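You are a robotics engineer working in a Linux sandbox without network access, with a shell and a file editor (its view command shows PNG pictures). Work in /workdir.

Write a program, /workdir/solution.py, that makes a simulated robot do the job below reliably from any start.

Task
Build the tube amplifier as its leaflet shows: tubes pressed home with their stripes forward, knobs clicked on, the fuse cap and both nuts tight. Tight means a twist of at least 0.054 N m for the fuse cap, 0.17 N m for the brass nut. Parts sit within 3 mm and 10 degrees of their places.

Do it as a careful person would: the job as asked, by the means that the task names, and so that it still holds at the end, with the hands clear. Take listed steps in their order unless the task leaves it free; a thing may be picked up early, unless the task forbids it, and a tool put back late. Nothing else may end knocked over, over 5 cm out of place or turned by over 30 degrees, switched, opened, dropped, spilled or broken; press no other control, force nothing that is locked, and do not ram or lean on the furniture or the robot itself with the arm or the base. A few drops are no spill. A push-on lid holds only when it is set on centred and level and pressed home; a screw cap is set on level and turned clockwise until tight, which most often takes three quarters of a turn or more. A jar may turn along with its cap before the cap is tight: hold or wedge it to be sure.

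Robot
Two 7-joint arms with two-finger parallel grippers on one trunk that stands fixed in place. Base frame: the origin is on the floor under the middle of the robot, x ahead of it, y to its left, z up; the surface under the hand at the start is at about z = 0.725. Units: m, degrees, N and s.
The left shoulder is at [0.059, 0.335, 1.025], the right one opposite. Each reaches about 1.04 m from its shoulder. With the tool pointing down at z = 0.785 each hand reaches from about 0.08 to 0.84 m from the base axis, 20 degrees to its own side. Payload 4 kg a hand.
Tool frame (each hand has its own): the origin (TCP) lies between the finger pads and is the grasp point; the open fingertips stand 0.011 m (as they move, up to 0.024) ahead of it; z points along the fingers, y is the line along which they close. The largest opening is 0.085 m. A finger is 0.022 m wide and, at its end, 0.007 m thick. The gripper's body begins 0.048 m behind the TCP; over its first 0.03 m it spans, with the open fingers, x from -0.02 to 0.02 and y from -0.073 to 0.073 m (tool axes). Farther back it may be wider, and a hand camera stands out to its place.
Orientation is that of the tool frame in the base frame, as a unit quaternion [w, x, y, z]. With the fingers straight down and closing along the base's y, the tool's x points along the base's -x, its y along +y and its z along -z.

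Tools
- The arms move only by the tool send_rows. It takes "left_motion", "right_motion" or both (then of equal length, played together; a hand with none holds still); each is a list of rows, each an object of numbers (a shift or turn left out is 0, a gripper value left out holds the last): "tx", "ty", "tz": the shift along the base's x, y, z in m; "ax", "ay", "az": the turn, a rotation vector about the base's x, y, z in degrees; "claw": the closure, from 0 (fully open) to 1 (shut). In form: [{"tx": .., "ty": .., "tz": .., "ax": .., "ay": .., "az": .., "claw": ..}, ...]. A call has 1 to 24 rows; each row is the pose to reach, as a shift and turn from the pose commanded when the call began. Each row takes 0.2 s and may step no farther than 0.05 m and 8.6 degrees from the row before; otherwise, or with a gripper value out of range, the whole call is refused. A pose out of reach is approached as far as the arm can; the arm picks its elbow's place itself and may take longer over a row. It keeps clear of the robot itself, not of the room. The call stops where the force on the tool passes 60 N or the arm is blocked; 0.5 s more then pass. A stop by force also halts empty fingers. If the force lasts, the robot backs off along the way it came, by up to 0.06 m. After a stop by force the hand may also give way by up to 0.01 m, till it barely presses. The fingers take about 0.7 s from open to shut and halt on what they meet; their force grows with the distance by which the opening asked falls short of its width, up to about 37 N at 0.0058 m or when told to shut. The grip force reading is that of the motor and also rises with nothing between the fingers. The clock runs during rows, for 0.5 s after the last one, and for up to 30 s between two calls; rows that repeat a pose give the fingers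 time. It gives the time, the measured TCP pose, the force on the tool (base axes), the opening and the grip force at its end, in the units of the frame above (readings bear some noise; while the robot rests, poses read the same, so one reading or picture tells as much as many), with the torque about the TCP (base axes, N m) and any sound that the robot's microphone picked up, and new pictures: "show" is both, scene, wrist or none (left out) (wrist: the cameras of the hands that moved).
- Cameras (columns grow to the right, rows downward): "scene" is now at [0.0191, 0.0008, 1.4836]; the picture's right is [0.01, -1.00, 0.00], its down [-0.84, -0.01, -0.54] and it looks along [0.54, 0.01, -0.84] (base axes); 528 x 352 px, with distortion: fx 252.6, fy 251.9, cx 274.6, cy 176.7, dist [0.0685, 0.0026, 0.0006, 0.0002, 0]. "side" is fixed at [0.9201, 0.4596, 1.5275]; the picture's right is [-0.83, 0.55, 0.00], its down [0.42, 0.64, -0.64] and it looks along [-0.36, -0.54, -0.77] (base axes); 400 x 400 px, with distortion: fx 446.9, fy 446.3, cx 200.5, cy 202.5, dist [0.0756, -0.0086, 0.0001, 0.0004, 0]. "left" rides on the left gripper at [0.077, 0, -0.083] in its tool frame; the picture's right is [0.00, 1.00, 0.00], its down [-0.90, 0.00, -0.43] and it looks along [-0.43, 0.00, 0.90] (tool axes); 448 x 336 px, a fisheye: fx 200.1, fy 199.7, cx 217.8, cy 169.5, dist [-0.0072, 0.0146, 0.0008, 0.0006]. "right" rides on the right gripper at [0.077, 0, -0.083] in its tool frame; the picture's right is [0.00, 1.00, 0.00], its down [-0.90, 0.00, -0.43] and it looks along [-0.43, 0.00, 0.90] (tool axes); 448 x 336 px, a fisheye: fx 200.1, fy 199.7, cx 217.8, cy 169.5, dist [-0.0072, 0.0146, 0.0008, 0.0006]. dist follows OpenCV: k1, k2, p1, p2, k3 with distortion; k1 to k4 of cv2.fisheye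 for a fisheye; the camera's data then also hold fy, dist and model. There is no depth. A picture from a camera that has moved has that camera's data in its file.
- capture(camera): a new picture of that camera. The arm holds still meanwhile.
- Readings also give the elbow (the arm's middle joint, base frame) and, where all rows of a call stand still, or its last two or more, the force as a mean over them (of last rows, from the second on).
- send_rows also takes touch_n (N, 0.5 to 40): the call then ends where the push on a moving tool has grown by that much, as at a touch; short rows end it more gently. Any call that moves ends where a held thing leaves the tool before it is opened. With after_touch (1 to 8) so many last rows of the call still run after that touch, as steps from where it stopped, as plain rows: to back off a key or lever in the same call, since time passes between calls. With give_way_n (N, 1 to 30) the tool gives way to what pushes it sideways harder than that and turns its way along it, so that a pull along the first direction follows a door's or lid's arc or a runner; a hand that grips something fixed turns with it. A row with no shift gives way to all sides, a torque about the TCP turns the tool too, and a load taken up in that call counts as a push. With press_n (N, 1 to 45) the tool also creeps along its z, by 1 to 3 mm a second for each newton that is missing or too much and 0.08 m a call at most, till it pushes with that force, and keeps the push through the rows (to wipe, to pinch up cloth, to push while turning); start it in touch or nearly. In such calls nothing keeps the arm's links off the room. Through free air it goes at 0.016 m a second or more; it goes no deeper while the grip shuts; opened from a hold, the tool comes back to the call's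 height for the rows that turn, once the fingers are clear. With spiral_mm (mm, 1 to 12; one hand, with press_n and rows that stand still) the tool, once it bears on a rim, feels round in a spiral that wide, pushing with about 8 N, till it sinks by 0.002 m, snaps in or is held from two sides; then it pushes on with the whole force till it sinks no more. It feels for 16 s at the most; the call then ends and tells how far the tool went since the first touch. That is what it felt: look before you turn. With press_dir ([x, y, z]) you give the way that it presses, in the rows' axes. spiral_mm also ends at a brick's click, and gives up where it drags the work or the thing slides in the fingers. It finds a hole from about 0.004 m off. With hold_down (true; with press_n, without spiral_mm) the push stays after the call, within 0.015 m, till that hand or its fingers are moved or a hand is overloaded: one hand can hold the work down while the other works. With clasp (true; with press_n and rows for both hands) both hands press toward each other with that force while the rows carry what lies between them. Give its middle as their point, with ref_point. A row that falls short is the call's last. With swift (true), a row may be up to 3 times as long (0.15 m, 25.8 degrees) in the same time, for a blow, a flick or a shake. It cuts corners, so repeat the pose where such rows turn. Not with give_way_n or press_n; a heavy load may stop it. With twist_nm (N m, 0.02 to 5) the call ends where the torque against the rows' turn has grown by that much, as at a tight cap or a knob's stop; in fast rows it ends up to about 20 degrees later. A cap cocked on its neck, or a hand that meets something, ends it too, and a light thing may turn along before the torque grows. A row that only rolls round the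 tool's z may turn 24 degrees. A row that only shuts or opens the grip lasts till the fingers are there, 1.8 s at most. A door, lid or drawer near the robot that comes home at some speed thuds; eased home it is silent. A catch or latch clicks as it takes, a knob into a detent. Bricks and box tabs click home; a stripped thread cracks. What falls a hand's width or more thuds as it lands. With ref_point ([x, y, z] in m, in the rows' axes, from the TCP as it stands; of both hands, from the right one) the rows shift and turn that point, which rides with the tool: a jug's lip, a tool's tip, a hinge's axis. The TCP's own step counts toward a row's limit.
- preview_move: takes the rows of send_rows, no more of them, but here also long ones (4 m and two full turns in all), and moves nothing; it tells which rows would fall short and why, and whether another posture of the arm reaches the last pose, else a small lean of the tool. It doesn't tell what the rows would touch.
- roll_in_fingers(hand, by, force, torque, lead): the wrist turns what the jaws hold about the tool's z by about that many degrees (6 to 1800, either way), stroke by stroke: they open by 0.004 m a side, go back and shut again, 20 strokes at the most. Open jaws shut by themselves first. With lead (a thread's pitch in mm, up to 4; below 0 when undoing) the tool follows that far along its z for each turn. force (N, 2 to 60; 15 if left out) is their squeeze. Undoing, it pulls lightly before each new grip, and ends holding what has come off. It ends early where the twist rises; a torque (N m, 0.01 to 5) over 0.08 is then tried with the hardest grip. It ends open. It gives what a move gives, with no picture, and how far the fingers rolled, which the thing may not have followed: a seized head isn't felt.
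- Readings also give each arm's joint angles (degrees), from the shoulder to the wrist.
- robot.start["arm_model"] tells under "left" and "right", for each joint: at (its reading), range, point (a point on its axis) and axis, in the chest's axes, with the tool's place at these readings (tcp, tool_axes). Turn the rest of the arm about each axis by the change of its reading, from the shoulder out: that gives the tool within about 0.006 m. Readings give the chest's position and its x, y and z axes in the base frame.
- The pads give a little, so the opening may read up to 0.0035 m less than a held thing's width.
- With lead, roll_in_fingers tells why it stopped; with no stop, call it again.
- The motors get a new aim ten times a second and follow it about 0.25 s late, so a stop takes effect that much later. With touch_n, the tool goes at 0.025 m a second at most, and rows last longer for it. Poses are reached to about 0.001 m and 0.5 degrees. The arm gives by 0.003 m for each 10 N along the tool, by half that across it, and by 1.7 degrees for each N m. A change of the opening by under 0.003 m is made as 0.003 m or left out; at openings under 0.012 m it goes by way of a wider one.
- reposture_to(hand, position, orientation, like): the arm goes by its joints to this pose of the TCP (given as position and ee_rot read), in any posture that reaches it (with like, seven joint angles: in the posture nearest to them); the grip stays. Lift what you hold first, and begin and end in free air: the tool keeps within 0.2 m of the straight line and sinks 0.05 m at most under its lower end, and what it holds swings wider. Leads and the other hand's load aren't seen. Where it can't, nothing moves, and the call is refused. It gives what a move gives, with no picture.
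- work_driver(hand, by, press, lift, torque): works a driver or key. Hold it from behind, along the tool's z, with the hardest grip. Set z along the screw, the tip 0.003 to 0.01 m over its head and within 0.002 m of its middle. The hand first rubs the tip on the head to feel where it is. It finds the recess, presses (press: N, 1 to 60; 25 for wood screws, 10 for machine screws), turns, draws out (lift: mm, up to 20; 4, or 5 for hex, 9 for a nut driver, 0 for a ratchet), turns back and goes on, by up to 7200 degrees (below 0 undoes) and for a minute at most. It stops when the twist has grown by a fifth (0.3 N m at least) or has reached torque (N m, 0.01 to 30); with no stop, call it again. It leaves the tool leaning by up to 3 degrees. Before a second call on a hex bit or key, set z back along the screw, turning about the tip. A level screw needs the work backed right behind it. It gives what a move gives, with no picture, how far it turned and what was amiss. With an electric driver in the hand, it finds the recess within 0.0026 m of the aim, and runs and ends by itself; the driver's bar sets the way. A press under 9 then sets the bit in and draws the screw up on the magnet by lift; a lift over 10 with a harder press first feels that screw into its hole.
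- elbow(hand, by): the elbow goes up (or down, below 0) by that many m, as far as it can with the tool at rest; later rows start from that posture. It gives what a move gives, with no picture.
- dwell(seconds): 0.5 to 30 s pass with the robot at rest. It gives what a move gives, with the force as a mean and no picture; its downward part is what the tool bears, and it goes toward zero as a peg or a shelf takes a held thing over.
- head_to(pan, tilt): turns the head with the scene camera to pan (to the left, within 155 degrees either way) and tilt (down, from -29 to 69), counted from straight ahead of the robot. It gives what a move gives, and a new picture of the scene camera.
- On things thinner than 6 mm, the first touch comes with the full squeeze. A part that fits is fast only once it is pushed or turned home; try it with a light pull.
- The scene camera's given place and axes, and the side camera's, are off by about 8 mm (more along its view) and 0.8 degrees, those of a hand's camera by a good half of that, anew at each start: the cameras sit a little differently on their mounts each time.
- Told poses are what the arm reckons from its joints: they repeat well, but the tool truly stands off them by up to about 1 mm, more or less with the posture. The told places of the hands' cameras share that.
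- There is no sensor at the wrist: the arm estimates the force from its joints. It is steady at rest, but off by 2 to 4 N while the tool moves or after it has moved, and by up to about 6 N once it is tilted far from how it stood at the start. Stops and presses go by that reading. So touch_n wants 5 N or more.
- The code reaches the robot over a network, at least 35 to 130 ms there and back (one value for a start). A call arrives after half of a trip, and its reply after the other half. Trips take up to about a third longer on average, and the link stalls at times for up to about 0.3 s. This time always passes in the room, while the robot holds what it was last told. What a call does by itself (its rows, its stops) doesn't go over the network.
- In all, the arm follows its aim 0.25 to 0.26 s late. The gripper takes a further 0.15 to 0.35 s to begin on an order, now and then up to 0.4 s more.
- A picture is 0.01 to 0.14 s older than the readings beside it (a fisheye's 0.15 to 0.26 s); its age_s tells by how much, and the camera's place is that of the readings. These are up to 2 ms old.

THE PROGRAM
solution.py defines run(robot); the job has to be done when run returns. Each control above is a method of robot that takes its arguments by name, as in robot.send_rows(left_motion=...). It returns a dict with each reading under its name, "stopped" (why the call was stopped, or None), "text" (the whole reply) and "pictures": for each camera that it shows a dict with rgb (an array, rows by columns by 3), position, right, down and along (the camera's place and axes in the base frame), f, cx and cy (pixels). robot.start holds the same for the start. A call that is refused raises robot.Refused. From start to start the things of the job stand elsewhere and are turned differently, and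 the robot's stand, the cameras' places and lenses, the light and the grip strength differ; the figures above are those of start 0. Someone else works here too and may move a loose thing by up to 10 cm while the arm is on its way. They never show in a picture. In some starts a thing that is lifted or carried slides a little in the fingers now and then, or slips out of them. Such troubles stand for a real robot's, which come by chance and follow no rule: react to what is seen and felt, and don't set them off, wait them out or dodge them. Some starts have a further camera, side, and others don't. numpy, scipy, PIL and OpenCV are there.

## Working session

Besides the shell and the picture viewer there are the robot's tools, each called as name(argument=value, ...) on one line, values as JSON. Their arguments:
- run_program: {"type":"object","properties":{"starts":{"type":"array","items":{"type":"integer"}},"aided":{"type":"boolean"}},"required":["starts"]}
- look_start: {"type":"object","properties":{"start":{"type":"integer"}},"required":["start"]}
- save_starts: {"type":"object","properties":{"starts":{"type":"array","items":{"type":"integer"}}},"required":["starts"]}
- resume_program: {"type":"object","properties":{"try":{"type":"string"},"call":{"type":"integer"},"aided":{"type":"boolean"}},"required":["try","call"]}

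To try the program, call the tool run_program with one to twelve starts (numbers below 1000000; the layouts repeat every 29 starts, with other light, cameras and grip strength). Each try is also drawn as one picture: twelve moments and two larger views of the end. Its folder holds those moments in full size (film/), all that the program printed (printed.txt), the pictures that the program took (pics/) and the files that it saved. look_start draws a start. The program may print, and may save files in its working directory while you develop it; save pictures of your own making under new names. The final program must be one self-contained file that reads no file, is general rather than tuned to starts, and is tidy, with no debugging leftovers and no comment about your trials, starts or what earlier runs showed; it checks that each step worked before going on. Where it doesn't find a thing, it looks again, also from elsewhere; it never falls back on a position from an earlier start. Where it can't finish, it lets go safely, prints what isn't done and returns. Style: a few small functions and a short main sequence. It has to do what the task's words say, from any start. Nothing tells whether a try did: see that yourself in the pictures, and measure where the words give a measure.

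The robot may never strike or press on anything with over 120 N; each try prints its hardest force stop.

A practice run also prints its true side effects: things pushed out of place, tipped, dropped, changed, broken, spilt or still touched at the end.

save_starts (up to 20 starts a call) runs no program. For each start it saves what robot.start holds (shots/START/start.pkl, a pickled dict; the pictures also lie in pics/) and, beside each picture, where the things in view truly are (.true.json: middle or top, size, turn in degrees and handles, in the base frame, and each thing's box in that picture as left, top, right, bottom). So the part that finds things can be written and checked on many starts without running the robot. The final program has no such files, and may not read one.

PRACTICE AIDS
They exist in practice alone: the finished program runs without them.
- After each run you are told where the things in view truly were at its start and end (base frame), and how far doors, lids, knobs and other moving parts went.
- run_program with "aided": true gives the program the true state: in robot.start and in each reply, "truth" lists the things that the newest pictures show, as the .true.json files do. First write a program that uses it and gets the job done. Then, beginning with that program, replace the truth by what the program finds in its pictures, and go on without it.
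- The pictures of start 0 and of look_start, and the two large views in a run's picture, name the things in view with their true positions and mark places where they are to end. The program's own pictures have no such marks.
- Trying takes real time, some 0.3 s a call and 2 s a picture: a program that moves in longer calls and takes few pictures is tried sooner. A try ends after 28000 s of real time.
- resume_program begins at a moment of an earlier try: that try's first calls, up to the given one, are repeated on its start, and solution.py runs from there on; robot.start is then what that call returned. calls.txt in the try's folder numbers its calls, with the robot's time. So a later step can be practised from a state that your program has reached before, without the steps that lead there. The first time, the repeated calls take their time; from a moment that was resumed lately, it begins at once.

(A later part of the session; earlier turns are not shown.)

```bash
cd /workdir && ls *.png | head -80; ls start0/pics
```

```text
o.png
v14.png
v16.png
v18.png
000_left.json
000_left.png
000_right.json
000_right.png
000_scene.json
000_scene.png
000_side.json
000_side.png
```

```bash
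cd /workdir && ls; ls runs | head -40; find . -iname "*leaf*" | head
```

```text
ba0.pkl
build.sh
cal.pkl
cal.py
calls.py
covers.pkl
dev.py
e1.py
e2.py
e3.py
e4.py
e_feas.py
e_fit.py
e_spot.py
ed.py
edit1.py
edit2.py
edit3.py
ev.py
fake.py
fits.pkl
holdstat.py
lg.py
m1.py
m10.py
m11.py
m12.py
m13.py
m14.py
m15.py
m16.py
m17.py
m18.py
m19.py
m2.py
m20.py
m21.py
m22.py
m23.py
m24.py
m3.py
m4.py
m5.py
m6.py
m7.py
m8.py
m9.py
mkresume.py
mont.py
mosaic.pkl
names.py
o.png
o.txt
p1.py
pics
prof.py
r21.pkl
rays.txt
res.py
runs
shots
slips.py
solution.py
src
src_024
src_025
src_027
src_028
src_029
start0
stripes.pkl
stripestat.py
t1.py
t10.py
t11.py
t12.py
t13.py
t14.py
t15.py
t16.py
t17.py
t18.py
t19.py
t2.py
t20.py
t21.py
t22.py
t23.py
t24.py
t25.py
t26.py
t27.py
t28.py
t29.py
t3.py
t30.py
t31.py
t32.py
t33.py
t34.py
t35.py
t36.py
t37.py
t38.py
t39.py
t4.py
t5.py
t6.py
t7.py
t8.py
t9.py
tones.pkl
trace.py
truth.py
up.py
v
v14.png
v16.png
v18.png
whites.pkl
003_start3
004_start0
005_start0
006_start0
007_start0
008_start1
008_start2
009_start0
009_start10
009_start13
009_start16
009_start19
009_start20
009_start21
009_start23
009_start4
009_start5
009_start7
009_start8
010_start0
011_start0
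012_start0
013_start0
014_start0
015_start0
016_start0
017_start13
018_start13
019_start0
019_start13
020_start0
021_start13
021_start16
021_start19
021_start20
021_start5
021_start8
022_start13
022_start16
022_start2
```

View /workdir/runs/028_start120/film.png

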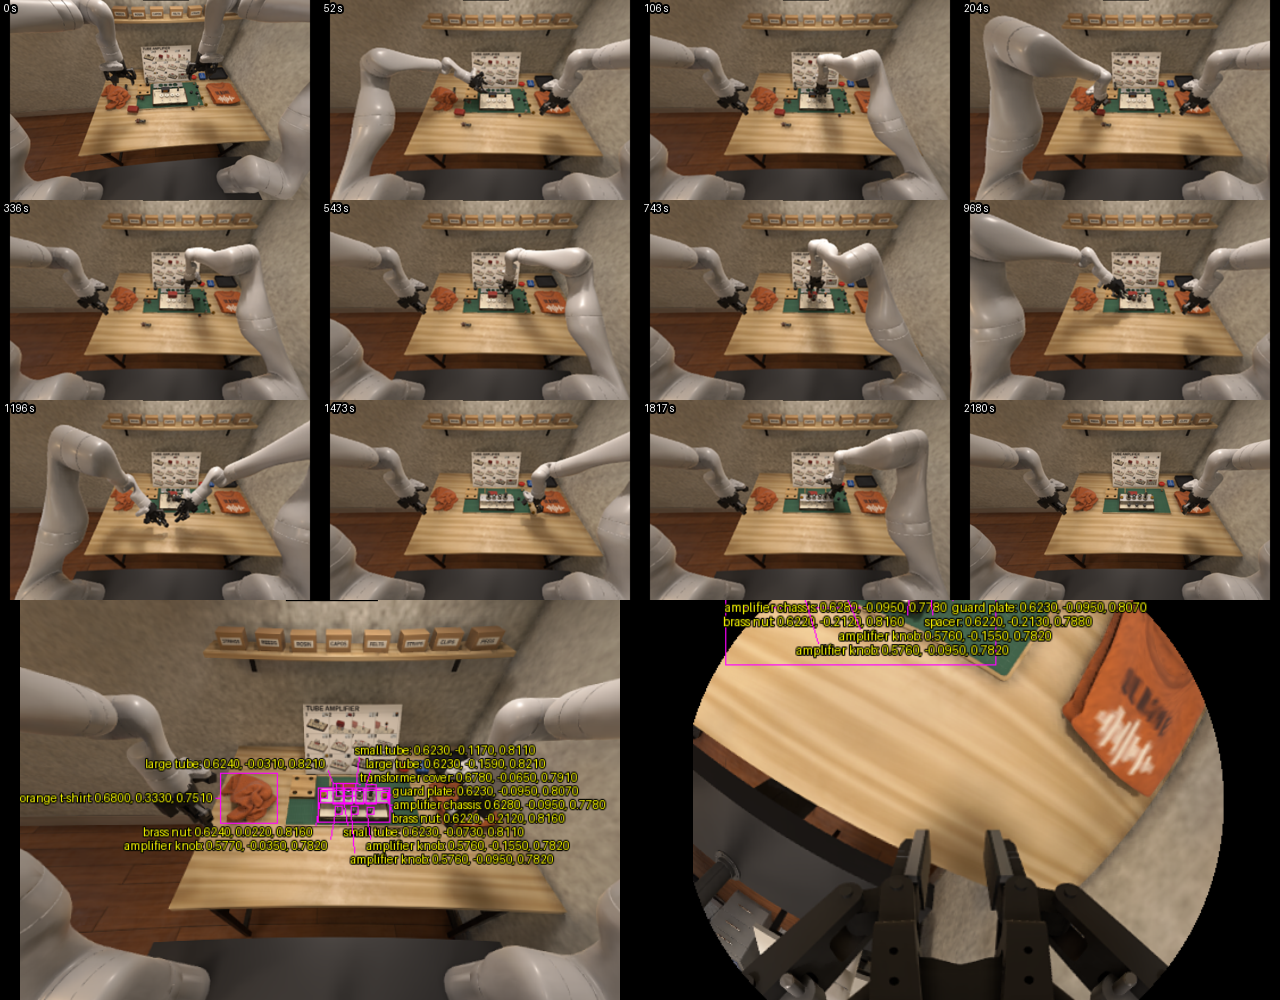

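```bash
cd /workdir; ls v pics | head -60
```

```text
pics:

v:
a.png
b.png
c.png
d.png
m0.png
m1.png
m2.png
z0.png
z14.png
z22.png
z34.png
z51.png
```

```bash
cd /workdir && python - <<'EOF'
heads={'b_view':'Pictures','c_arm':'Arms','d_chassis':'Seeing the chassis','e_space':'Moving clear of things','f_parts':'Seeing the parts',
'g_cell':'Looking round the work','h_hold':'Planning grips','i_handle':'Taking, laying down and passing parts','j_build':'Building'}
for f,h in heads.items():
    p='src/%s.py'%f; s=open(p).read(); assert s.startswith('\n\n') and not s.startswith('\n\n# ---')
    open(p,'w').write('\n\n# --- %s ---\n\n'%h+s[2:])
p='src/a_core.py'; s=open(p).read()
open(p,'w').write('''"""Build the tube amplifier in the order of its leaflet.

The chassis is found by its edges and sockets, which also calibrates the hands' cameras, and the loose parts by their
colours and outlines. Each part is looked at closely, gripped, turned upright on the table or between the hands if
need be, and set on its seat. A snap or a touch confirms it there before the next one is fetched.
"""
'''+s)
EOF
python names.py; ./build.sh final; grep -n "open(\|pickle\|truth\|debug" solution.py | head; cp solution.py final_030.py
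```

```text
unused []
built 2093
```

run_program(starts=[204,205,213,225,227,229,203,206,208,211,217,231], aided=false)

```text
start 204: the program ran to its end; ended at 2166 s after 1118 calls; force stops 0; side effects: none; picture: runs/030_start204/film.png
truly, at the start (base frame, m): amplifier chassis middle [0.613, 0.052, 0.778], turned -90.0 degrees; transformer cover middle [0.603, 0.293, 0.755], turned 8.0 degrees; guard plate middle [0.753, 0.052, 0.749], turned -90.0 degrees; spacer middle [0.629, -0.175, 0.752], turned 20.0 degrees; spacer middle [0.506, -0.032, 0.742], turned 11.0 degrees; large tube middle [0.792, 0.391, 0.744], turned 81.0 degrees; large tube middle [0.763, 0.231, 0.787], turned -90.0 degrees; small tube middle [0.508, 0.332, 0.74], turned -45.0 degrees; small tube middle [0.678, 0.231, 0.776], turned -90.0 degrees; brass nut middle [0.67, -0.143, 0.741], turned -118.0 degrees; brass nut middle [0.771, -0.148, 0.741], turned -148.0 degrees; amplifier knob middle [0.622, -0.227, 0.739], turned -31.0 degrees; amplifier knob middle [0.575, -0.209, 0.743], turned 104.0 degrees; amplifier knob middle [0.685, -0.24, 0.737], turned -21.0 degrees; fuse cap middle [0.614, -0.109, 0.745], turned 89.0 degrees; folded orange t-shirt middle [0.643, -0.391, 0.756], turned -89.0 degrees
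truly, at the end (base frame, m): amplifier chassis middle [0.613, 0.053, 0.778], turned -90.0 degrees; transformer cover middle [0.663, 0.082, 0.791], turned -90.0 degrees; guard plate middle [0.609, 0.053, 0.807], turned 90.0 degrees; spacer middle [0.609, 0.17, 0.788], turned -57.0 degrees; spacer middle [0.608, -0.064, 0.788], turned 104.0 degrees; large tube middle [0.608, -0.011, 0.821], turned -90.0 degrees; large tube middle [0.608, 0.117, 0.821], turned -90.0 degrees; small tube middle [0.608, 0.031, 0.811], turned -90.0 degrees; small tube middle [0.608, 0.075, 0.811], turned -92.0 degrees; brass nut middle [0.608, 0.17, 0.816], turned 23.0 degrees; brass nut middle [0.608, -0.064, 0.816], turned -96.0 degrees; amplifier knob middle [0.561, -0.007, 0.782], turned 166.0 degrees; amplifier knob middle [0.561, 0.113, 0.782], turned -24.0 degrees; amplifier knob middle [0.561, 0.053, 0.782], turned 14.0 degrees; fuse cap middle [0.663, -0.023, 0.797], turned 21.0 degrees; folded orange t-shirt middle [0.643, -0.391, 0.756], turned -89.0 degrees
The amplifier is built.

start 205: the program ran to its end; ended at 2456 s after 1216 calls; force stops 0; side effects: none; picture: runs/030_start205/film.png
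truly, at the start (base frame, m): amplifier chassis middle [0.486, 0.026, 0.776], turned 17.0 degrees; transformer cover middle [0.522, 0.217, 0.755], turned -91.0 degrees; guard plate middle [0.703, 0.002, 0.749], turned -90.0 degrees; spacer middle [0.688, -0.181, 0.752], turned -84.0 degrees; spacer middle [0.586, -0.231, 0.752], turned 110.0 degrees; large tube middle [0.713, 0.245, 0.787], turned -90.0 degrees; large tube middle [0.569, 0.182, 0.774], turned -77.0 degrees; small tube middle [0.424, 0.222, 0.74], turned 163.0 degrees; small tube middle [0.585, 0.254, 0.75], turned -17.0 degrees; brass nut middle [0.579, -0.144, 0.741], turned -18.0 degrees; brass nut middle [0.613, -0.185, 0.741], turned 168.0 degrees; amplifier knob middle [0.564, -0.289, 0.737], turned 135.0 degrees; amplifier knob middle [0.529, -0.252, 0.743], turned 141.0 degrees; amplifier knob middle [0.45, -0.233, 0.737], turned -86.0 degrees; fuse cap middle [0.637, -0.137, 0.745], turned -104.0 degrees; orange t-shirt middle [0.629, 0.433, 0.752], its own corners (two of the hem, then the upper outer ends) [[0.613, 0.364, 0.726], [0.518, 0.499, 0.732], [0.655, 0.509, 0.727], [0.642, 0.431, 0.726]], the middle of its top edge [0.657, 0.495, 0.731], 20% lying open
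truly, at the end (base frame, m): amplifier chassis middle [0.483, 0.027, 0.775], turned 16.0 degrees; transformer cover middle [0.439, 0.065, 0.787], turned -164.0 degrees; guard plate middle [0.483, 0.022, 0.805], turned -164.0 degrees; spacer middle [0.372, -0.011, 0.782], turned -178.0 degrees; spacer middle [0.596, 0.056, 0.789], turned 127.0 degrees; large tube middle [0.421, 0.004, 0.817], turned 15.0 degrees; large tube middle [0.544, 0.04, 0.82], turned 16.0 degrees; small tube middle [0.462, 0.016, 0.807], turned 15.0 degrees; small tube middle [0.504, 0.028, 0.809], turned 16.0 degrees; brass nut middle [0.371, -0.011, 0.81], turned 157.0 degrees; brass nut middle [0.595, 0.055, 0.817], turned 8.0 degrees; amplifier knob middle [0.555, -0.006, 0.781], turned 104.0 degrees; amplifier knob middle [0.44, -0.04, 0.778], turned -142.0 degrees; amplifier knob middle [0.497, -0.023, 0.78], turned -28.0 degrees; fuse cap middle [0.54, 0.096, 0.796], turned 159.0 degrees; folded orange t-shirt middle [0.593, -0.441, 0.756], turned -89.0 degrees
left small tube: the left small tube has shifted in the fingers
The amplifier is built.

start 213: the program ran to its end; ended at 3374 s after 1543 calls; force stops 0; side effects: none; picture: runs/030_start213/film.png
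truly, at the start (base frame, m): amplifier chassis middle [0.563, 0.052, 0.778], turned -90.0 degrees; transformer cover middle [0.482, 0.282, 0.755], turned -180.0 degrees; fuse middle [0.713, -0.188, 0.751], turned -90.0 degrees; guard plate middle [0.703, 0.052, 0.749], turned -90.0 degrees; spacer middle [0.594, -0.174, 0.752], turned 22.0 degrees; spacer middle [0.704, -0.161, 0.752], turned 166.0 degrees; large tube middle [0.555, 0.26, 0.754], turned 134.0 degrees; large tube middle [0.713, 0.231, 0.787], turned -90.0 degrees; small tube middle [0.626, 0.354, 0.74], turned 92.0 degrees; small tube middle [0.628, 0.231, 0.776], turned -90.0 degrees; brass nut middle [0.463, -0.223, 0.737], turned 44.0 degrees; brass nut middle [0.755, -0.142, 0.737], turned -154.0 degrees; amplifier knob middle [0.55, -0.112, 0.743], turned -94.0 degrees; amplifier knob middle [0.532, -0.194, 0.743], turned 156.0 degrees; amplifier knob middle [0.455, -0.089, 0.738], turned -66.0 degrees; fuse cap middle [0.743, -0.244, 0.735], turned -12.0 degrees
truly, at the end (base frame, m): amplifier chassis middle [0.564, 0.053, 0.778], turned -90.0 degrees; transformer cover middle [0.614, 0.083, 0.791], turned -89.0 degrees; fuse middle [0.614, -0.022, 0.787], turned 72.0 degrees; guard plate middle [0.559, 0.052, 0.807], turned -90.0 degrees; spacer middle [0.559, 0.17, 0.788], turned -41.0 degrees; spacer middle [0.56, -0.064, 0.788], turned -124.0 degrees; large tube middle [0.559, -0.011, 0.821], turned -90.0 degrees; large tube middle [0.559, 0.117, 0.821], turned -90.0 degrees; small tube middle [0.559, 0.031, 0.811], turned -91.0 degrees; small tube middle [0.559, 0.075, 0.811], turned -88.0 degrees; brass nut middle [0.558, 0.17, 0.816], turned -149.0 degrees; brass nut middle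 [0.81, -0.148, 0.731], turned -145.0 degrees; amplifier knob middle [0.551, -0.111, 0.743], turned -94.0 degrees; amplifier knob middle [0.533, -0.193, 0.743], turned 156.0 degrees; amplifier knob middle [0.456, -0.086, 0.733], turned -64.0 degrees; fuse cap middle [0.614, -0.022, 0.797], turned 71.0 degrees
fuse cap: the fuse cap does not go on to its place
fuse cap: the fuse cap does not go on to its place
fuse cap: the fuse cap does not go on to its place
fuse cap: the fuse cap does not go on to its place
fuse cap: the fuse cap does not go on to its place
fuse cap: the fuse cap does not go on to its place
fuse cap: the fuse cap is not home
right nut: no nut was found
right nut: no nut was found
right nut: no nut was found
right nut: no nut was found
right nut: no nut was found
right nut: no nut was found
right nut: no nut was found
right nut: no nut was found
right nut: no nut was found
right nut: no nut was found
right nut: no nut was found
right nut: no nut was found
Not done: right nut, left knob, middle knob, right knob

start 225: the program ran to its end; ended at 1963 s after 1072 calls; force stops 0; side effects: none; picture: runs/030_start225/film.png
truly, at the start (base frame, m): amplifier chassis middle [0.566, -0.036, 0.778], turned -91.0 degrees; transformer cover middle [0.528, 0.221, 0.755], turned -92.0 degrees; guard plate middle [0.706, -0.039, 0.749], turned -91.0 degrees; spacer middle [0.63, -0.304, 0.752], turned -51.0 degrees; spacer middle [0.687, -0.285, 0.752], turned 162.0 degrees; large tube middle [0.762, 0.368, 0.744], turned 70.0 degrees; large tube middle [0.719, 0.14, 0.787], turned -91.0 degrees; small tube middle [0.635, 0.145, 0.776], turned -91.0 degrees; small tube middle [0.408, 0.14, 0.74], turned -6.0 degrees; brass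 nut middle [0.545, -0.287, 0.741], turned 103.0 degrees; brass nut middle [0.455, -0.328, 0.731], turned -21.0 degrees; amplifier knob middle [0.48, -0.221, 0.743], turned 107.0 degrees; amplifier knob middle [0.453, -0.164, 0.733], turned -142.0 degrees; amplifier knob middle [0.458, -0.065, 0.738], turned -131.0 degrees; fuse cap middle [0.69, -0.25, 0.745], turned 12.0 degrees; orange t-shirt middle [0.629, 0.383, 0.752], its own corners (two of the hem, then the upper outer ends) [[0.613, 0.314, 0.726], [0.518, 0.449, 0.732], [0.655, 0.46, 0.727], [0.642, 0.381, 0.726]], the middle of its top edge [0.656, 0.446, 0.731], 20% lying open
truly, at the end (base frame, m): amplifier chassis middle [0.566, -0.036, 0.778], turned -91.0 degrees; transformer cover middle [0.617, -0.007, 0.791], turned -91.0 degrees; guard plate middle [0.561, -0.035, 0.807], turned -91.0 degrees; spacer middle [0.559, -0.153, 0.788], turned -123.0 degrees; spacer middle [0.563, 0.081, 0.788], turned -30.0 degrees; large tube middle [0.56, -0.1, 0.821], turned -92.0 degrees; large tube middle [0.562, 0.028, 0.821], turned -92.0 degrees; small tube middle [0.561, -0.014, 0.811], turned -92.0 degrees; small tube middle [0.56, -0.058, 0.811], turned -90.0 degrees; brass nut middle [0.558, -0.153, 0.816], turned -109.0 degrees; brass nut middle [0.563, 0.081, 0.816], turned -161.0 degrees; amplifier knob middle [0.514, -0.035, 0.782], turned -22.0 degrees; amplifier knob middle [0.515, 0.025, 0.782], turned -136.0 degrees; amplifier knob middle [0.513, -0.095, 0.782], turned 63.0 degrees; fuse cap middle [0.614, -0.112, 0.797], turned 169.0 degrees; orange t-shirt middle [0.629, 0.383, 0.752], its own corners (two of the hem, then the upper outer ends) [[0.613, 0.314, 0.726], [0.518, 0.449, 0.732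], [0.655, 0.46, 0.727], [0.642, 0.381, 0.726]], the middle of its top edge [0.657, 0.446, 0.731], 20% lying open
middle knob: the knob is no longer where it was
The amplifier is built.

start 227: the program ran to its end; ended at 2289 s after 1187 calls; force stops 0; side effects: none; picture: runs/030_start227/film.png
truly, at the start (base frame, m): amplifier chassis middle [0.562, -0.098, 0.778], turned -91.0 degrees; transformer cover middle [0.473, 0.165, 0.75], turned -132.0 degrees; guard plate middle [0.702, -0.1, 0.749], turned -91.0 degrees; spacer middle [0.659, -0.38, 0.742], turned -140.0 degrees; spacer middle [0.454, -0.336, 0.742], turned 157.0 degrees; large tube middle [0.725, 0.203, 0.747], turned -5.0 degrees; large tube middle [0.714, 0.079, 0.787], turned -91.0 degrees; small tube middle [0.554, 0.144, 0.75], turned 91.0 degrees; small tube middle [0.58, 0.086, 0.75], turned 171.0 degrees; brass nut middle [0.666, -0.286, 0.741], turned 156.0 degrees; brass nut middle [0.623, -0.343, 0.741], turned -18.0 degrees; amplifier knob middle [0.57, -0.344, 0.743], turned -47.0 degrees; amplifier knob middle [0.453, -0.121, 0.738], turned -98.0 degrees; amplifier knob middle [0.619, -0.287, 0.743], turned 153.0 degrees; fuse cap middle [0.673, -0.334, 0.745], turned -135.0 degrees; orange t-shirt middle [0.629, 0.333, 0.752], its own corners (two of the hem, then the upper outer ends) [[0.613, 0.264, 0.726], [0.518, 0.399, 0.732], [0.655, 0.41, 0.727], [0.642, 0.331, 0.726]], the middle of its top edge [0.656, 0.395, 0.731], 20% lying open
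truly, at the end (base frame, m): amplifier chassis middle [0.562, -0.098, 0.778], turned -91.0 degrees; transformer cover middle [0.612, -0.068, 0.791], turned -93.0 degrees; guard plate middle [0.556, -0.097, 0.807], turned -91.0 degrees; spacer middle [0.558, 0.02, 0.788], turned -103.0 degrees; spacer middle [0.555, -0.215, 0.788], turned 58.0 degrees; large tube middle [0.558, -0.034, 0.821], turned -92.0 degrees; large tube middle [0.556, -0.162, 0.821], turned -92.0 degrees; small tube middle [0.557, -0.076, 0.811], turned -100.0 degrees; small tube middle [0.557, -0.12, 0.811], turned -96.0 degrees; brass nut middle [0.559, 0.019, 0.816], turned 72.0 degrees; brass nut middle [0.555, -0.215, 0.816], turned 85.0 degrees; amplifier knob middle [0.509, -0.157, 0.782], turned 16.0 degrees; amplifier knob middle [0.51, -0.097, 0.782], turned -49.0 degrees; amplifier knob middle [0.511, -0.037, 0.782], turned 156.0 degrees; fuse cap middle [0.611, -0.173, 0.797], turned -69.0 degrees; orange t-shirt middle [0.629, 0.333, 0.752], its own corners (two of the hem, then the upper outer ends) [[0.613, 0.264, 0.726], [0.518, 0.399, 0.732], [0.655, 0.41, 0.727], [0.642, 0.331, 0.726]], the middle of its top edge [0.656, 0.395, 0.731], 20% lying open
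The amplifier is built.

start 229: the program ran to its end; ended at 2521 s after 1279 calls; force stops 0; side effects: none; picture: runs/030_start229/film.png
truly, at the start (base frame, m): amplifier chassis middle [0.56, 0.075, 0.778], turned -93.0 degrees; transformer cover middle [0.565, 0.253, 0.755], turned -176.0 degrees; fuse middle [0.696, -0.174, 0.751], turned -93.0 degrees; guard plate middle [0.7, 0.066, 0.749], turned -93.0 degrees; spacer middle [0.593, -0.106, 0.752], turned 92.0 degrees; spacer middle [0.571, -0.146, 0.752], turned 55.0 degrees; large tube middle [0.724, 0.308, 0.787], turned -93.0 degrees; large tube middle [0.72, 0.245, 0.787], turned -93.0 degrees; small tube middle [0.516, 0.33, 0.75], turned -18.0 degrees; small tube middle [0.635, 0.25, 0.776], turned -93.0 degrees; brass nut middle [0.601, -0.188, 0.741], turned -103.0 degrees; brass nut middle [0.685, -0.139, 0.741], turned -84.0 degrees; amplifier knob middle [0.48, -0.115, 0.743], turned -134.0 degrees; amplifier knob middle [0.527, -0.214, 0.737], turned 5.0 degrees; amplifier knob middle [0.461, -0.202, 0.738], turned 171.0 degrees; fuse cap middle [0.752, -0.206, 0.735], turned 69.0 degrees
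truly, at the end (base frame, m): amplifier chassis middle [0.561, 0.076, 0.778], turned -93.0 degrees; transformer cover middle [0.614, 0.103, 0.791], turned -93.0 degrees; fuse middle [0.607, -0.002, 0.787], turned 8.0 degrees; guard plate middle [0.556, 0.076, 0.807], turned -93.0 degrees; spacer middle [0.563, 0.193, 0.788], turned 106.0 degrees; spacer middle [0.549, -0.04, 0.788], turned 81.0 degrees; large tube middle [0.552, 0.012, 0.821], turned -95.0 degrees; large tube middle [0.56, 0.14, 0.821], turned -93.0 degrees; small tube middle [0.555, 0.054, 0.811], turned -91.0 degrees; small tube middle [0.557, 0.098, 0.811], turned -95.0 degrees; brass nut middle [0.549, -0.041, 0.816], turned 66.0 degrees; brass nut middle [0.563, 0.193, 0.816], turned -153.0 degrees; amplifier knob middle [0.509, 0.079, 0.782], turned 127.0 degrees; amplifier knob middle [0.506, 0.019, 0.782], turned 147.0 degrees; amplifier knob middle [0.513, 0.139, 0.782], turned -46.0 degrees; fuse cap middle [0.607, -0.002, 0.797], turned 157.0 degrees
cover: the grip on the cover failed
cover: the grip on the cover failed
right small tube: the right small tube has shifted in the fingers
The amplifier is built.

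start 203: the program ran to its end; ended at 2535 s after 1186 calls; force stops 0; side effects: none; picture: runs/030_start203/film.png
truly, at the start (base frame, m): amplifier chassis middle [0.614, -0.002, 0.778], turned -90.0 degrees; transformer cover middle [0.55, 0.203, 0.755], turned 84.0 degrees; fuse middle [0.762, -0.243, 0.751], turned -90.0 degrees; guard plate middle [0.754, -0.003, 0.749], turned -90.0 degrees; spacer middle [0.565, -0.245, 0.752], turned 119.0 degrees; spacer middle [0.52, -0.214, 0.752], turned -91.0 degrees; large tube middle [0.766, 0.24, 0.787], turned -90.0 degrees; large tube middle [0.765, 0.176, 0.787], turned -90.0 degrees; small tube middle [0.623, 0.24, 0.752], turned 172.0 degrees; small tube middle [0.62, 0.177, 0.752], turned 177.0 degrees; brass nut middle [0.721, -0.22, 0.741], turned -43.0 degrees; brass nut middle [0.804, -0.262, 0.737], turned 131.0 degrees; amplifier knob middle [0.595, -0.186, 0.743], turned -125.0 degrees; amplifier knob middle [0.508, -0.089, 0.739], turned 14.0 degrees; amplifier knob middle [0.71, -0.264, 0.743], turned -21.0 degrees; fuse cap middle [0.613, -0.254, 0.745], turned 76.0 degrees
truly, at the end (base frame, m): amplifier chassis middle [0.614, -0.002, 0.778], turned -90.0 degrees; transformer cover middle [0.664, 0.028, 0.791], turned -90.0 degrees; fuse middle [0.663, -0.077, 0.787], turned 14.0 degrees; guard plate middle [0.608, -0.002, 0.807], turned -90.0 degrees; spacer middle [0.61, 0.115, 0.788], turned -44.0 degrees; spacer middle [0.608, -0.119, 0.788], turned -111.0 degrees; large tube middle [0.608, -0.066, 0.821], turned -89.0 degrees; large tube middle [0.609, 0.062, 0.821], turned -93.0 degrees; small tube middle [0.609, -0.024, 0.811], turned -91.0 degrees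; small tube middle [0.609, 0.02, 0.811], turned -89.0 degrees; brass nut middle [0.61, 0.115, 0.816], turned -82.0 degrees; brass nut middle [0.394, -0.007, 0.731], turned 111.0 degrees; amplifier knob middle [0.595, -0.186, 0.743], turned -125.0 degrees; amplifier knob middle [0.507, -0.089, 0.738], turned 13.0 degrees; amplifier knob middle [0.71, -0.264, 0.743], turned -21.0 degrees; fuse cap middle [0.663, -0.077, 0.797], turned -136.0 degrees
right small tube: the right small tube has shifted in the fingers
right small tube: the right small tube has shifted in the fingers
right nut: the nut slipped out of the fingers
Not done: right nut, left knob, middle knob, right knob

start 206: the program ran to its end; ended at 2006 s after 1058 calls; force stops 0; side effects: none; picture: runs/030_start206/film.png
truly, at the start (base frame, m): amplifier chassis middle [0.46, -0.057, 0.774], turned -172.0 degrees; transformer cover middle [0.456, 0.172, 0.75], turned 54.0 degrees; guard plate middle [0.711, -0.083, 0.749], turned -89.0 degrees; spacer middle [0.644, -0.138, 0.752], turned -100.0 degrees; spacer middle [0.494, -0.274, 0.752], turned -155.0 degrees; large tube middle [0.718, 0.16, 0.787], turned -89.0 degrees; large tube middle [0.719, 0.096, 0.787], turned -89.0 degrees; small tube middle [0.557, 0.168, 0.75], turned 94.0 degrees; small tube middle [0.59, 0.103, 0.75], turned 165.0 degrees; brass nut middle [0.736, -0.243, 0.741], turned 98.0 degrees; brass nut middle [0.604, -0.286, 0.741], turned 13.0 degrees; amplifier knob middle [0.653, -0.215, 0.743], turned -178.0 degrees; amplifier knob middle [0.588, -0.198, 0.743], turned 66.0 degrees; amplifier knob middle [0.659, -0.28, 0.743], turned 133.0 degrees; fuse cap middle [0.495, -0.222,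 0.745], turned 86.0 degrees; folded orange t-shirt middle [0.593, -0.541, 0.756], turned -89.0 degrees
truly, at the end (base frame, m): amplifier chassis middle [0.459, -0.057, 0.774], turned -172.0 degrees; transformer cover middle [0.494, -0.104, 0.789], turned 8.0 degrees; guard plate middle [0.457, -0.052, 0.803], turned -172.0 degrees; spacer middle [0.573, -0.036, 0.79], turned 172.0 degrees; spacer middle [0.343, -0.068, 0.778], turned -23.0 degrees; large tube middle [0.393, -0.061, 0.814], turned -172.0 degrees; large tube middle [0.52, -0.044, 0.82], turned -175.0 degrees; small tube middle [0.435, -0.055, 0.806], turned -175.0 degrees; small tube middle [0.479, -0.05, 0.808], turned -172.0 degrees; brass nut middle [0.341, -0.068, 0.806], turned -162.0 degrees; brass nut middle [0.573, -0.037, 0.818], turned -102.0 degrees; amplifier knob middle [0.393, -0.014, 0.774], turned 64.0 degrees; amplifier knob middle [0.511, 0.002, 0.781], turned -138.0 degrees; amplifier knob middle [0.452, -0.006, 0.778], turned -138.0 degrees; fuse cap middle [0.391, -0.117, 0.79], turned -7.0 degrees; orange t-shirt middle [0.629, 0.333, 0.752], its own corners (two of the hem, then the upper outer ends) [[0.613, 0.264, 0.726], [0.518, 0.399, 0.732], [0.655, 0.41, 0.727], [0.642, 0.331, 0.726]], the middle of its top edge [0.656, 0.395, 0.731], 20% lying open
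left small tube: the left small tube has shifted in the fingers
left small tube: the left small tube has shifted in the fingers
The amplifier is built.

start 208: the program ran to its end; ended at 2413 s after 1227 calls; force stops 0; side effects: none; picture: runs/030_start208/film.png
truly, at the start (base frame, m): amplifier chassis middle [0.563, -0.048, 0.778], turned -90.0 degrees; transformer cover middle [0.5, 0.203, 0.755], turned 91.0 degrees; guard plate middle [0.703, -0.048, 0.749], turned -90.0 degrees; spacer middle [0.457, -0.142, 0.742], turned 177.0 degrees; spacer middle [0.672, -0.34, 0.732], turned -179.0 degrees; large tube middle [0.713, 0.195, 0.787], turned -90.0 degrees; large tube middle [0.713, 0.131, 0.787], turned -90.0 degrees; small tube middle [0.643, 0.256, 0.74], turned 73.0 degrees; small tube middle [0.556, 0.123, 0.75], turned 103.0 degrees; brass nut middle [0.667, -0.229, 0.741], turned 48.0 degrees; brass nut middle [0.555, -0.33, 0.731], turned -177.0 degrees; amplifier knob middle [0.608, -0.215, 0.743], turned -28.0 degrees; amplifier knob middle [0.487, -0.364, 0.733], turned 8.0 degrees; amplifier knob middle [0.585, -0.267, 0.743], turned -71.0 degrees; fuse cap middle [0.713, -0.228, 0.745], turned -90.0 degrees; orange t-shirt middle [0.629, 0.383, 0.752], its own corners (two of the hem, then the upper outer ends) [[0.613, 0.314, 0.726], [0.518, 0.449, 0.732], [0.655, 0.46, 0.727], [0.642, 0.381, 0.726]], the middle of its top edge [0.656, 0.445, 0.731], 20% lying open
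truly, at the end (base frame, m): amplifier chassis middle [0.563, -0.048, 0.778], turned -90.0 degrees; transformer cover middle [0.614, -0.018, 0.791], turned -89.0 degrees; guard plate middle [0.558, -0.048, 0.807], turned -90.0 degrees; spacer middle [0.559, 0.069, 0.788], turned -29.0 degrees; spacer middle [0.559, -0.165, 0.788], turned 152.0 degrees; large tube middle [0.558, -0.112, 0.821], turned -90.0 degrees; large tube middle [0.558, 0.016, 0.821], turned -90.0 degrees; small tube middle [0.558, -0.026, 0.811], turned -89.0 degrees; small tube middle [0.558, -0.07, 0.811], turned -91.0 degrees; brass nut middle [0.558, 0.069, 0.816], turned -176.0 degrees; brass nut middle [0.558, -0.165, 0.816], turned -149.0 degrees; amplifier knob middle [0.511, -0.108, 0.782], turned 42.0 degrees; amplifier knob middle [0.511, 0.012, 0.782], turned -59.0 degrees; amplifier knob middle [0.511, -0.048, 0.782], turned 31.0 degrees; fuse cap middle [0.613, -0.123, 0.797], turned 59.0 degrees; orange t-shirt middle [0.629, 0.383, 0.752], its own corners (two of the hem, then the upper outer ends) [[0.613, 0.314, 0.726], [0.518, 0.449, 0.732], [0.655, 0.46, 0.727], [0.642, 0.381, 0.726]], the middle of its top edge [0.657, 0.446, 0.731], 20% lying open
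left small tube: the left small tube has shifted in the fingers
right small tube: the right small tube has shifted in the fingers
The amplifier is built.

start 211: the program ran to its end; ended at 3309 s after 1676 calls; force stops 0; side effects: none; picture: runs/030_start211/film.png
truly, at the start (base frame, m): amplifier chassis middle [0.497, -0.118, 0.776], turned 2.0 degrees; transformer cover middle [0.487, 0.143, 0.755], turned -131.0 degrees; guard plate middle [0.703, -0.048, 0.749], turned -90.0 degrees; spacer middle [0.735, -0.33, 0.742], turned 38.0 degrees; spacer middle [0.757, -0.185, 0.742], turned 173.0 degrees; large tube middle [0.495, 0.042, 0.754], turned 77.0 degrees; large tube middle [0.539, 0.28, 0.744], turned -69.0 degrees; small tube middle [0.567, 0.068, 0.75], turned -118.0 degrees; small tube middle [0.677, 0.247, 0.74], turned 58.0 degrees; brass nut middle [0.583, -0.228, 0.741], turned -13.0 degrees; brass nut middle [0.622, -0.285, 0.741], turned 73.0 degrees; amplifier knob middle [0.5, -0.264, 0.743], turned 145.0 degrees; amplifier knob middle [0.488, -0.341, 0.737], turned -171.0 degrees; amplifier knob middle [0.663, -0.278, 0.743], turned -174.0 degrees; fuse cap middle [0.77, -0.271, 0.735], turned -87.0 degrees; green work mat middle [0.608, -0.048, 0.738], turned -90.0 degrees
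truly, at the end (base frame, m): amplifier chassis middle [0.495, -0.117, 0.776], turned 1.0 degrees; transformer cover middle [0.464, -0.068, 0.788], turned 1.0 degrees; guard plate middle [0.495, -0.122, 0.805], turned 1.0 degrees; spacer middle [0.378, -0.124, 0.783], turned -45.0 degrees; spacer middle [0.612, -0.121, 0.788], turned -31.0 degrees; large tube middle [0.558, -0.121, 0.82], turned -6.0 degrees; large tube middle [0.43, -0.123, 0.817], turned 0.0 degrees; small tube middle [0.472, -0.123, 0.808], turned 0.0 degrees; small tube middle [0.516, -0.122, 0.809], turned -2.0 degrees; brass nut middle [0.611, -0.121, 0.816], turned -17.0 degrees; brass nut middle [0.377, -0.124, 0.811], turned 149.0 degrees; amplifier knob middle [0.436, -0.17, 0.778], turned 107.0 degrees; amplifier knob middle [0.556, -0.169, 0.781], turned 19.0 degrees; amplifier knob middle [0.496, -0.169, 0.779], turned 166.0 degrees; fuse cap middle [0.569, -0.066, 0.796], turned 32.0 degrees; orange t-shirt middle [0.629, 0.383, 0.752], its own corners (two of the hem, then the upper outer ends) [[0.613, 0.314, 0.726], [0.518, 0.449, 0.732], [0.655, 0.46, 0.727], [0.642, 0.381, 0.726]], the middle of its top edge [0.656, 0.445, 0.731], 20% lying open
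right small tube: the right small tube has shifted in the fingers
right small tube: the right small tube has shifted in the fingers
right spacer: the grip on the spacer failed
right spacer: the grip on the spacer failed
right spacer: the grip on the spacer failed
right spacer: the grip on the spacer failed
right spacer: the grip on the spacer failed
The amplifier is built.

start 217: the program ran to its end; ended at 1865 s after 1003 calls; force stops 0; side effects: none; picture: runs/030_start217/film.png
truly, at the start (base frame, m): amplifier chassis middle [0.51, 0.027, 0.775], turned 2.0 degrees; transformer cover middle [0.5, 0.19, 0.752], turned -119.0 degrees; guard plate middle [0.749, 0.018, 0.749], turned -90.0 degrees; spacer middle [0.776, -0.197, 0.752], turned -78.0 degrees; spacer middle [0.719, -0.132, 0.752], turned -91.0 degrees; large tube middle [0.759, 0.261, 0.787], turned -90.0 degrees; large tube middle [0.624, 0.264, 0.754], turned 2.0 degrees; small tube middle [0.566, 0.267, 0.75], turned -19.0 degrees; small tube middle [0.569, 0.182, 0.751], turned -20.0 degrees; brass nut middle [0.691, 0.014, 0.741], turned -153.0 degrees; brass nut middle [0.798, -0.278, 0.731], turned 42.0 degrees; amplifier knob middle [0.529, -0.232, 0.743], turned -98.0 degrees; amplifier knob middle [0.583, -0.089, 0.743], turned 40.0 degrees; amplifier knob middle [0.602, -0.244, 0.743], turned 117.0 degrees; fuse cap middle [0.635, -0.088, 0.745], turned -70.0 degrees; green work mat middle [0.654, 0.018, 0.738], turned -90.0 degrees
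truly, at the end (base frame, m): amplifier chassis middle [0.506, 0.028, 0.775], turned 1.0 degrees; transformer cover middle [0.473, 0.077, 0.786], turned -179.0 degrees; guard plate middle [0.503, 0.022, 0.804], turned -179.0 degrees; spacer middle [0.621, 0.025, 0.791], turned 63.0 degrees; spacer middle [0.389, 0.021, 0.778], turned -14.0 degrees; large tube middle [0.439, 0.021, 0.814], turned 0.0 degrees; large tube middle [0.567, 0.024, 0.821], turned -1.0 degrees; small tube middle [0.482, 0.022, 0.806], turned 1.0 degrees; small tube middle [0.526, 0.023, 0.808], turned 0.0 degrees; brass nut middle [0.387, 0.02, 0.806], turned 178.0 degrees; brass nut middle [0.62, 0.025, 0.819], turned -169.0 degrees; amplifier knob middle [0.506, -0.024, 0.778], turned 50.0 degrees; amplifier knob middle [0.447, -0.026, 0.775], turned 79.0 degrees; amplifier knob middle [0.566, -0.023, 0.782], turned -147.0 degrees; fuse cap middle [0.578, 0.079, 0.798], turned 95.0 degrees; folded orange t-shirt middle [0.643, -0.441, 0.756], turned -89.0 degrees
The amplifier is built.

start 231: the program ran to its end; ended at 2188 s after 1116 calls; force stops 0; side effects: none; picture: runs/030_start231/film.png
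truly, at the start (base frame, m): amplifier chassis middle [0.474, -0.145, 0.775], turned -163.0 degrees; transformer cover middle [0.528, 0.116, 0.755], turned 104.0 degrees; guard plate middle [0.703, -0.148, 0.749], turned -90.0 degrees; spacer middle [0.668, -0.357, 0.752], turned -121.0 degrees; spacer middle [0.458, -0.341, 0.742], turned -49.0 degrees; large tube middle [0.776, 0.081, 0.747], turned -85.0 degrees; large tube middle [0.713, 0.031, 0.787], turned -90.0 degrees; small tube middle [0.571, 0.039, 0.75], turned -53.0 degrees; small tube middle [0.507, 0.02, 0.75], turned 9.0 degrees; brass nut middle [0.622, -0.301, 0.741], turned -47.0 degrees; brass nut middle [0.617, -0.425, 0.737], turned -108.0 degrees; amplifier knob middle [0.454, -0.423, 0.733], turned 18.0 degrees; amplifier knob middle [0.588, -0.377, 0.743], turned -7.0 degrees; amplifier knob middle [0.747, -0.407, 0.743], turned 104.0 degrees; fuse cap middle [0.506, -0.414, 0.745], turned 142.0 degrees; folded orange t-shirt middle [0.593, -0.591, 0.756], turned -89.0 degrees
truly, at the end (base frame, m): amplifier chassis middle [0.467, -0.143, 0.775], turned -164.0 degrees; transformer cover middle [0.509, -0.182, 0.789], turned 16.0 degrees; guard plate middle [0.465, -0.138, 0.804], turned -164.0 degrees; spacer middle [0.353, -0.172, 0.781], turned 15.0 degrees; spacer middle [0.577, -0.105, 0.789], turned 166.0 degrees; large tube middle [0.526, -0.12, 0.82], turned -163.0 degrees; large tube middle [0.403, -0.157, 0.816], turned -162.0 degrees; small tube middle [0.486, -0.132, 0.808], turned -165.0 degrees; small tube middle [0.444, -0.145, 0.807], turned -166.0 degrees; brass nut middle [0.577, -0.106, 0.817], turned -35.0 degrees; brass nut middle [0.352, -0.172, 0.809],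 turned 145.0 degrees; amplifier knob middle [0.395, -0.11, 0.776], turned 72.0 degrees; amplifier knob middle [0.51, -0.077, 0.78], turned 164.0 degrees; amplifier knob middle [0.452, -0.093, 0.778], turned 34.0 degrees; fuse cap middle [0.409, -0.212, 0.792], turned -98.0 degrees; orange t-shirt middle [0.629, 0.283, 0.752], its own corners (two of the hem, then the upper outer ends) [[0.613, 0.214, 0.726], [0.518, 0.349, 0.732], [0.655, 0.36, 0.727], [0.642, 0.281, 0.726]], the middle of its top edge [0.656, 0.345, 0.731], 20% lying open
right small tube: the right small tube has shifted in the fingers
The amplifier is built.
```

```bash
cd /workdir; ls runs/030_start203; tail -5 runs/030_start203/calls.txt; ls runs/030_start203/pics | wc -l; ls runs/030_start203/pics | tail -8; cat runs/030_start203/pics/$(ls runs/030_start203/pics | tail -2 | head -1) | head -c 700; ls runs/030_start203/film
```

```text
calls.txt
film
film.png
pics
printed.txt
solution.py
1182 2527.5 s send_rows
1183 2528.9 s send_rows
1184 2530.2 s send_rows
1185 2531.7 s send_rows
1186 2535.2 s send_rows
392
976_right.json
976_right.png
982_right.json
982_right.png
995_right.json
995_right.png
998_right.json
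998_right.png
{"position": [0.507, -0.0024, 0.8653], "right": [-0.0003, -1.0, 0.0008], "down": [-0.7885, 0.0007, 0.6151], "along": [-0.6151, -0.0005, -0.7885], "f": 200.1, "cx": 217.8, "cy": 169.5, "fy": 199.7, "dist": [-0.0072, 0.0146, 0.0008, 0.0006], "model": "fisheye", "age_s": 0.193}00_0s.png
01_48s.png
02_107s.png
03_249s.png
04_386s.png
05_594s.png
06_823s.png
07_1016s.png
08_1258s.png
09_1679s.png
10_2105s.png
11_2535s.png
```

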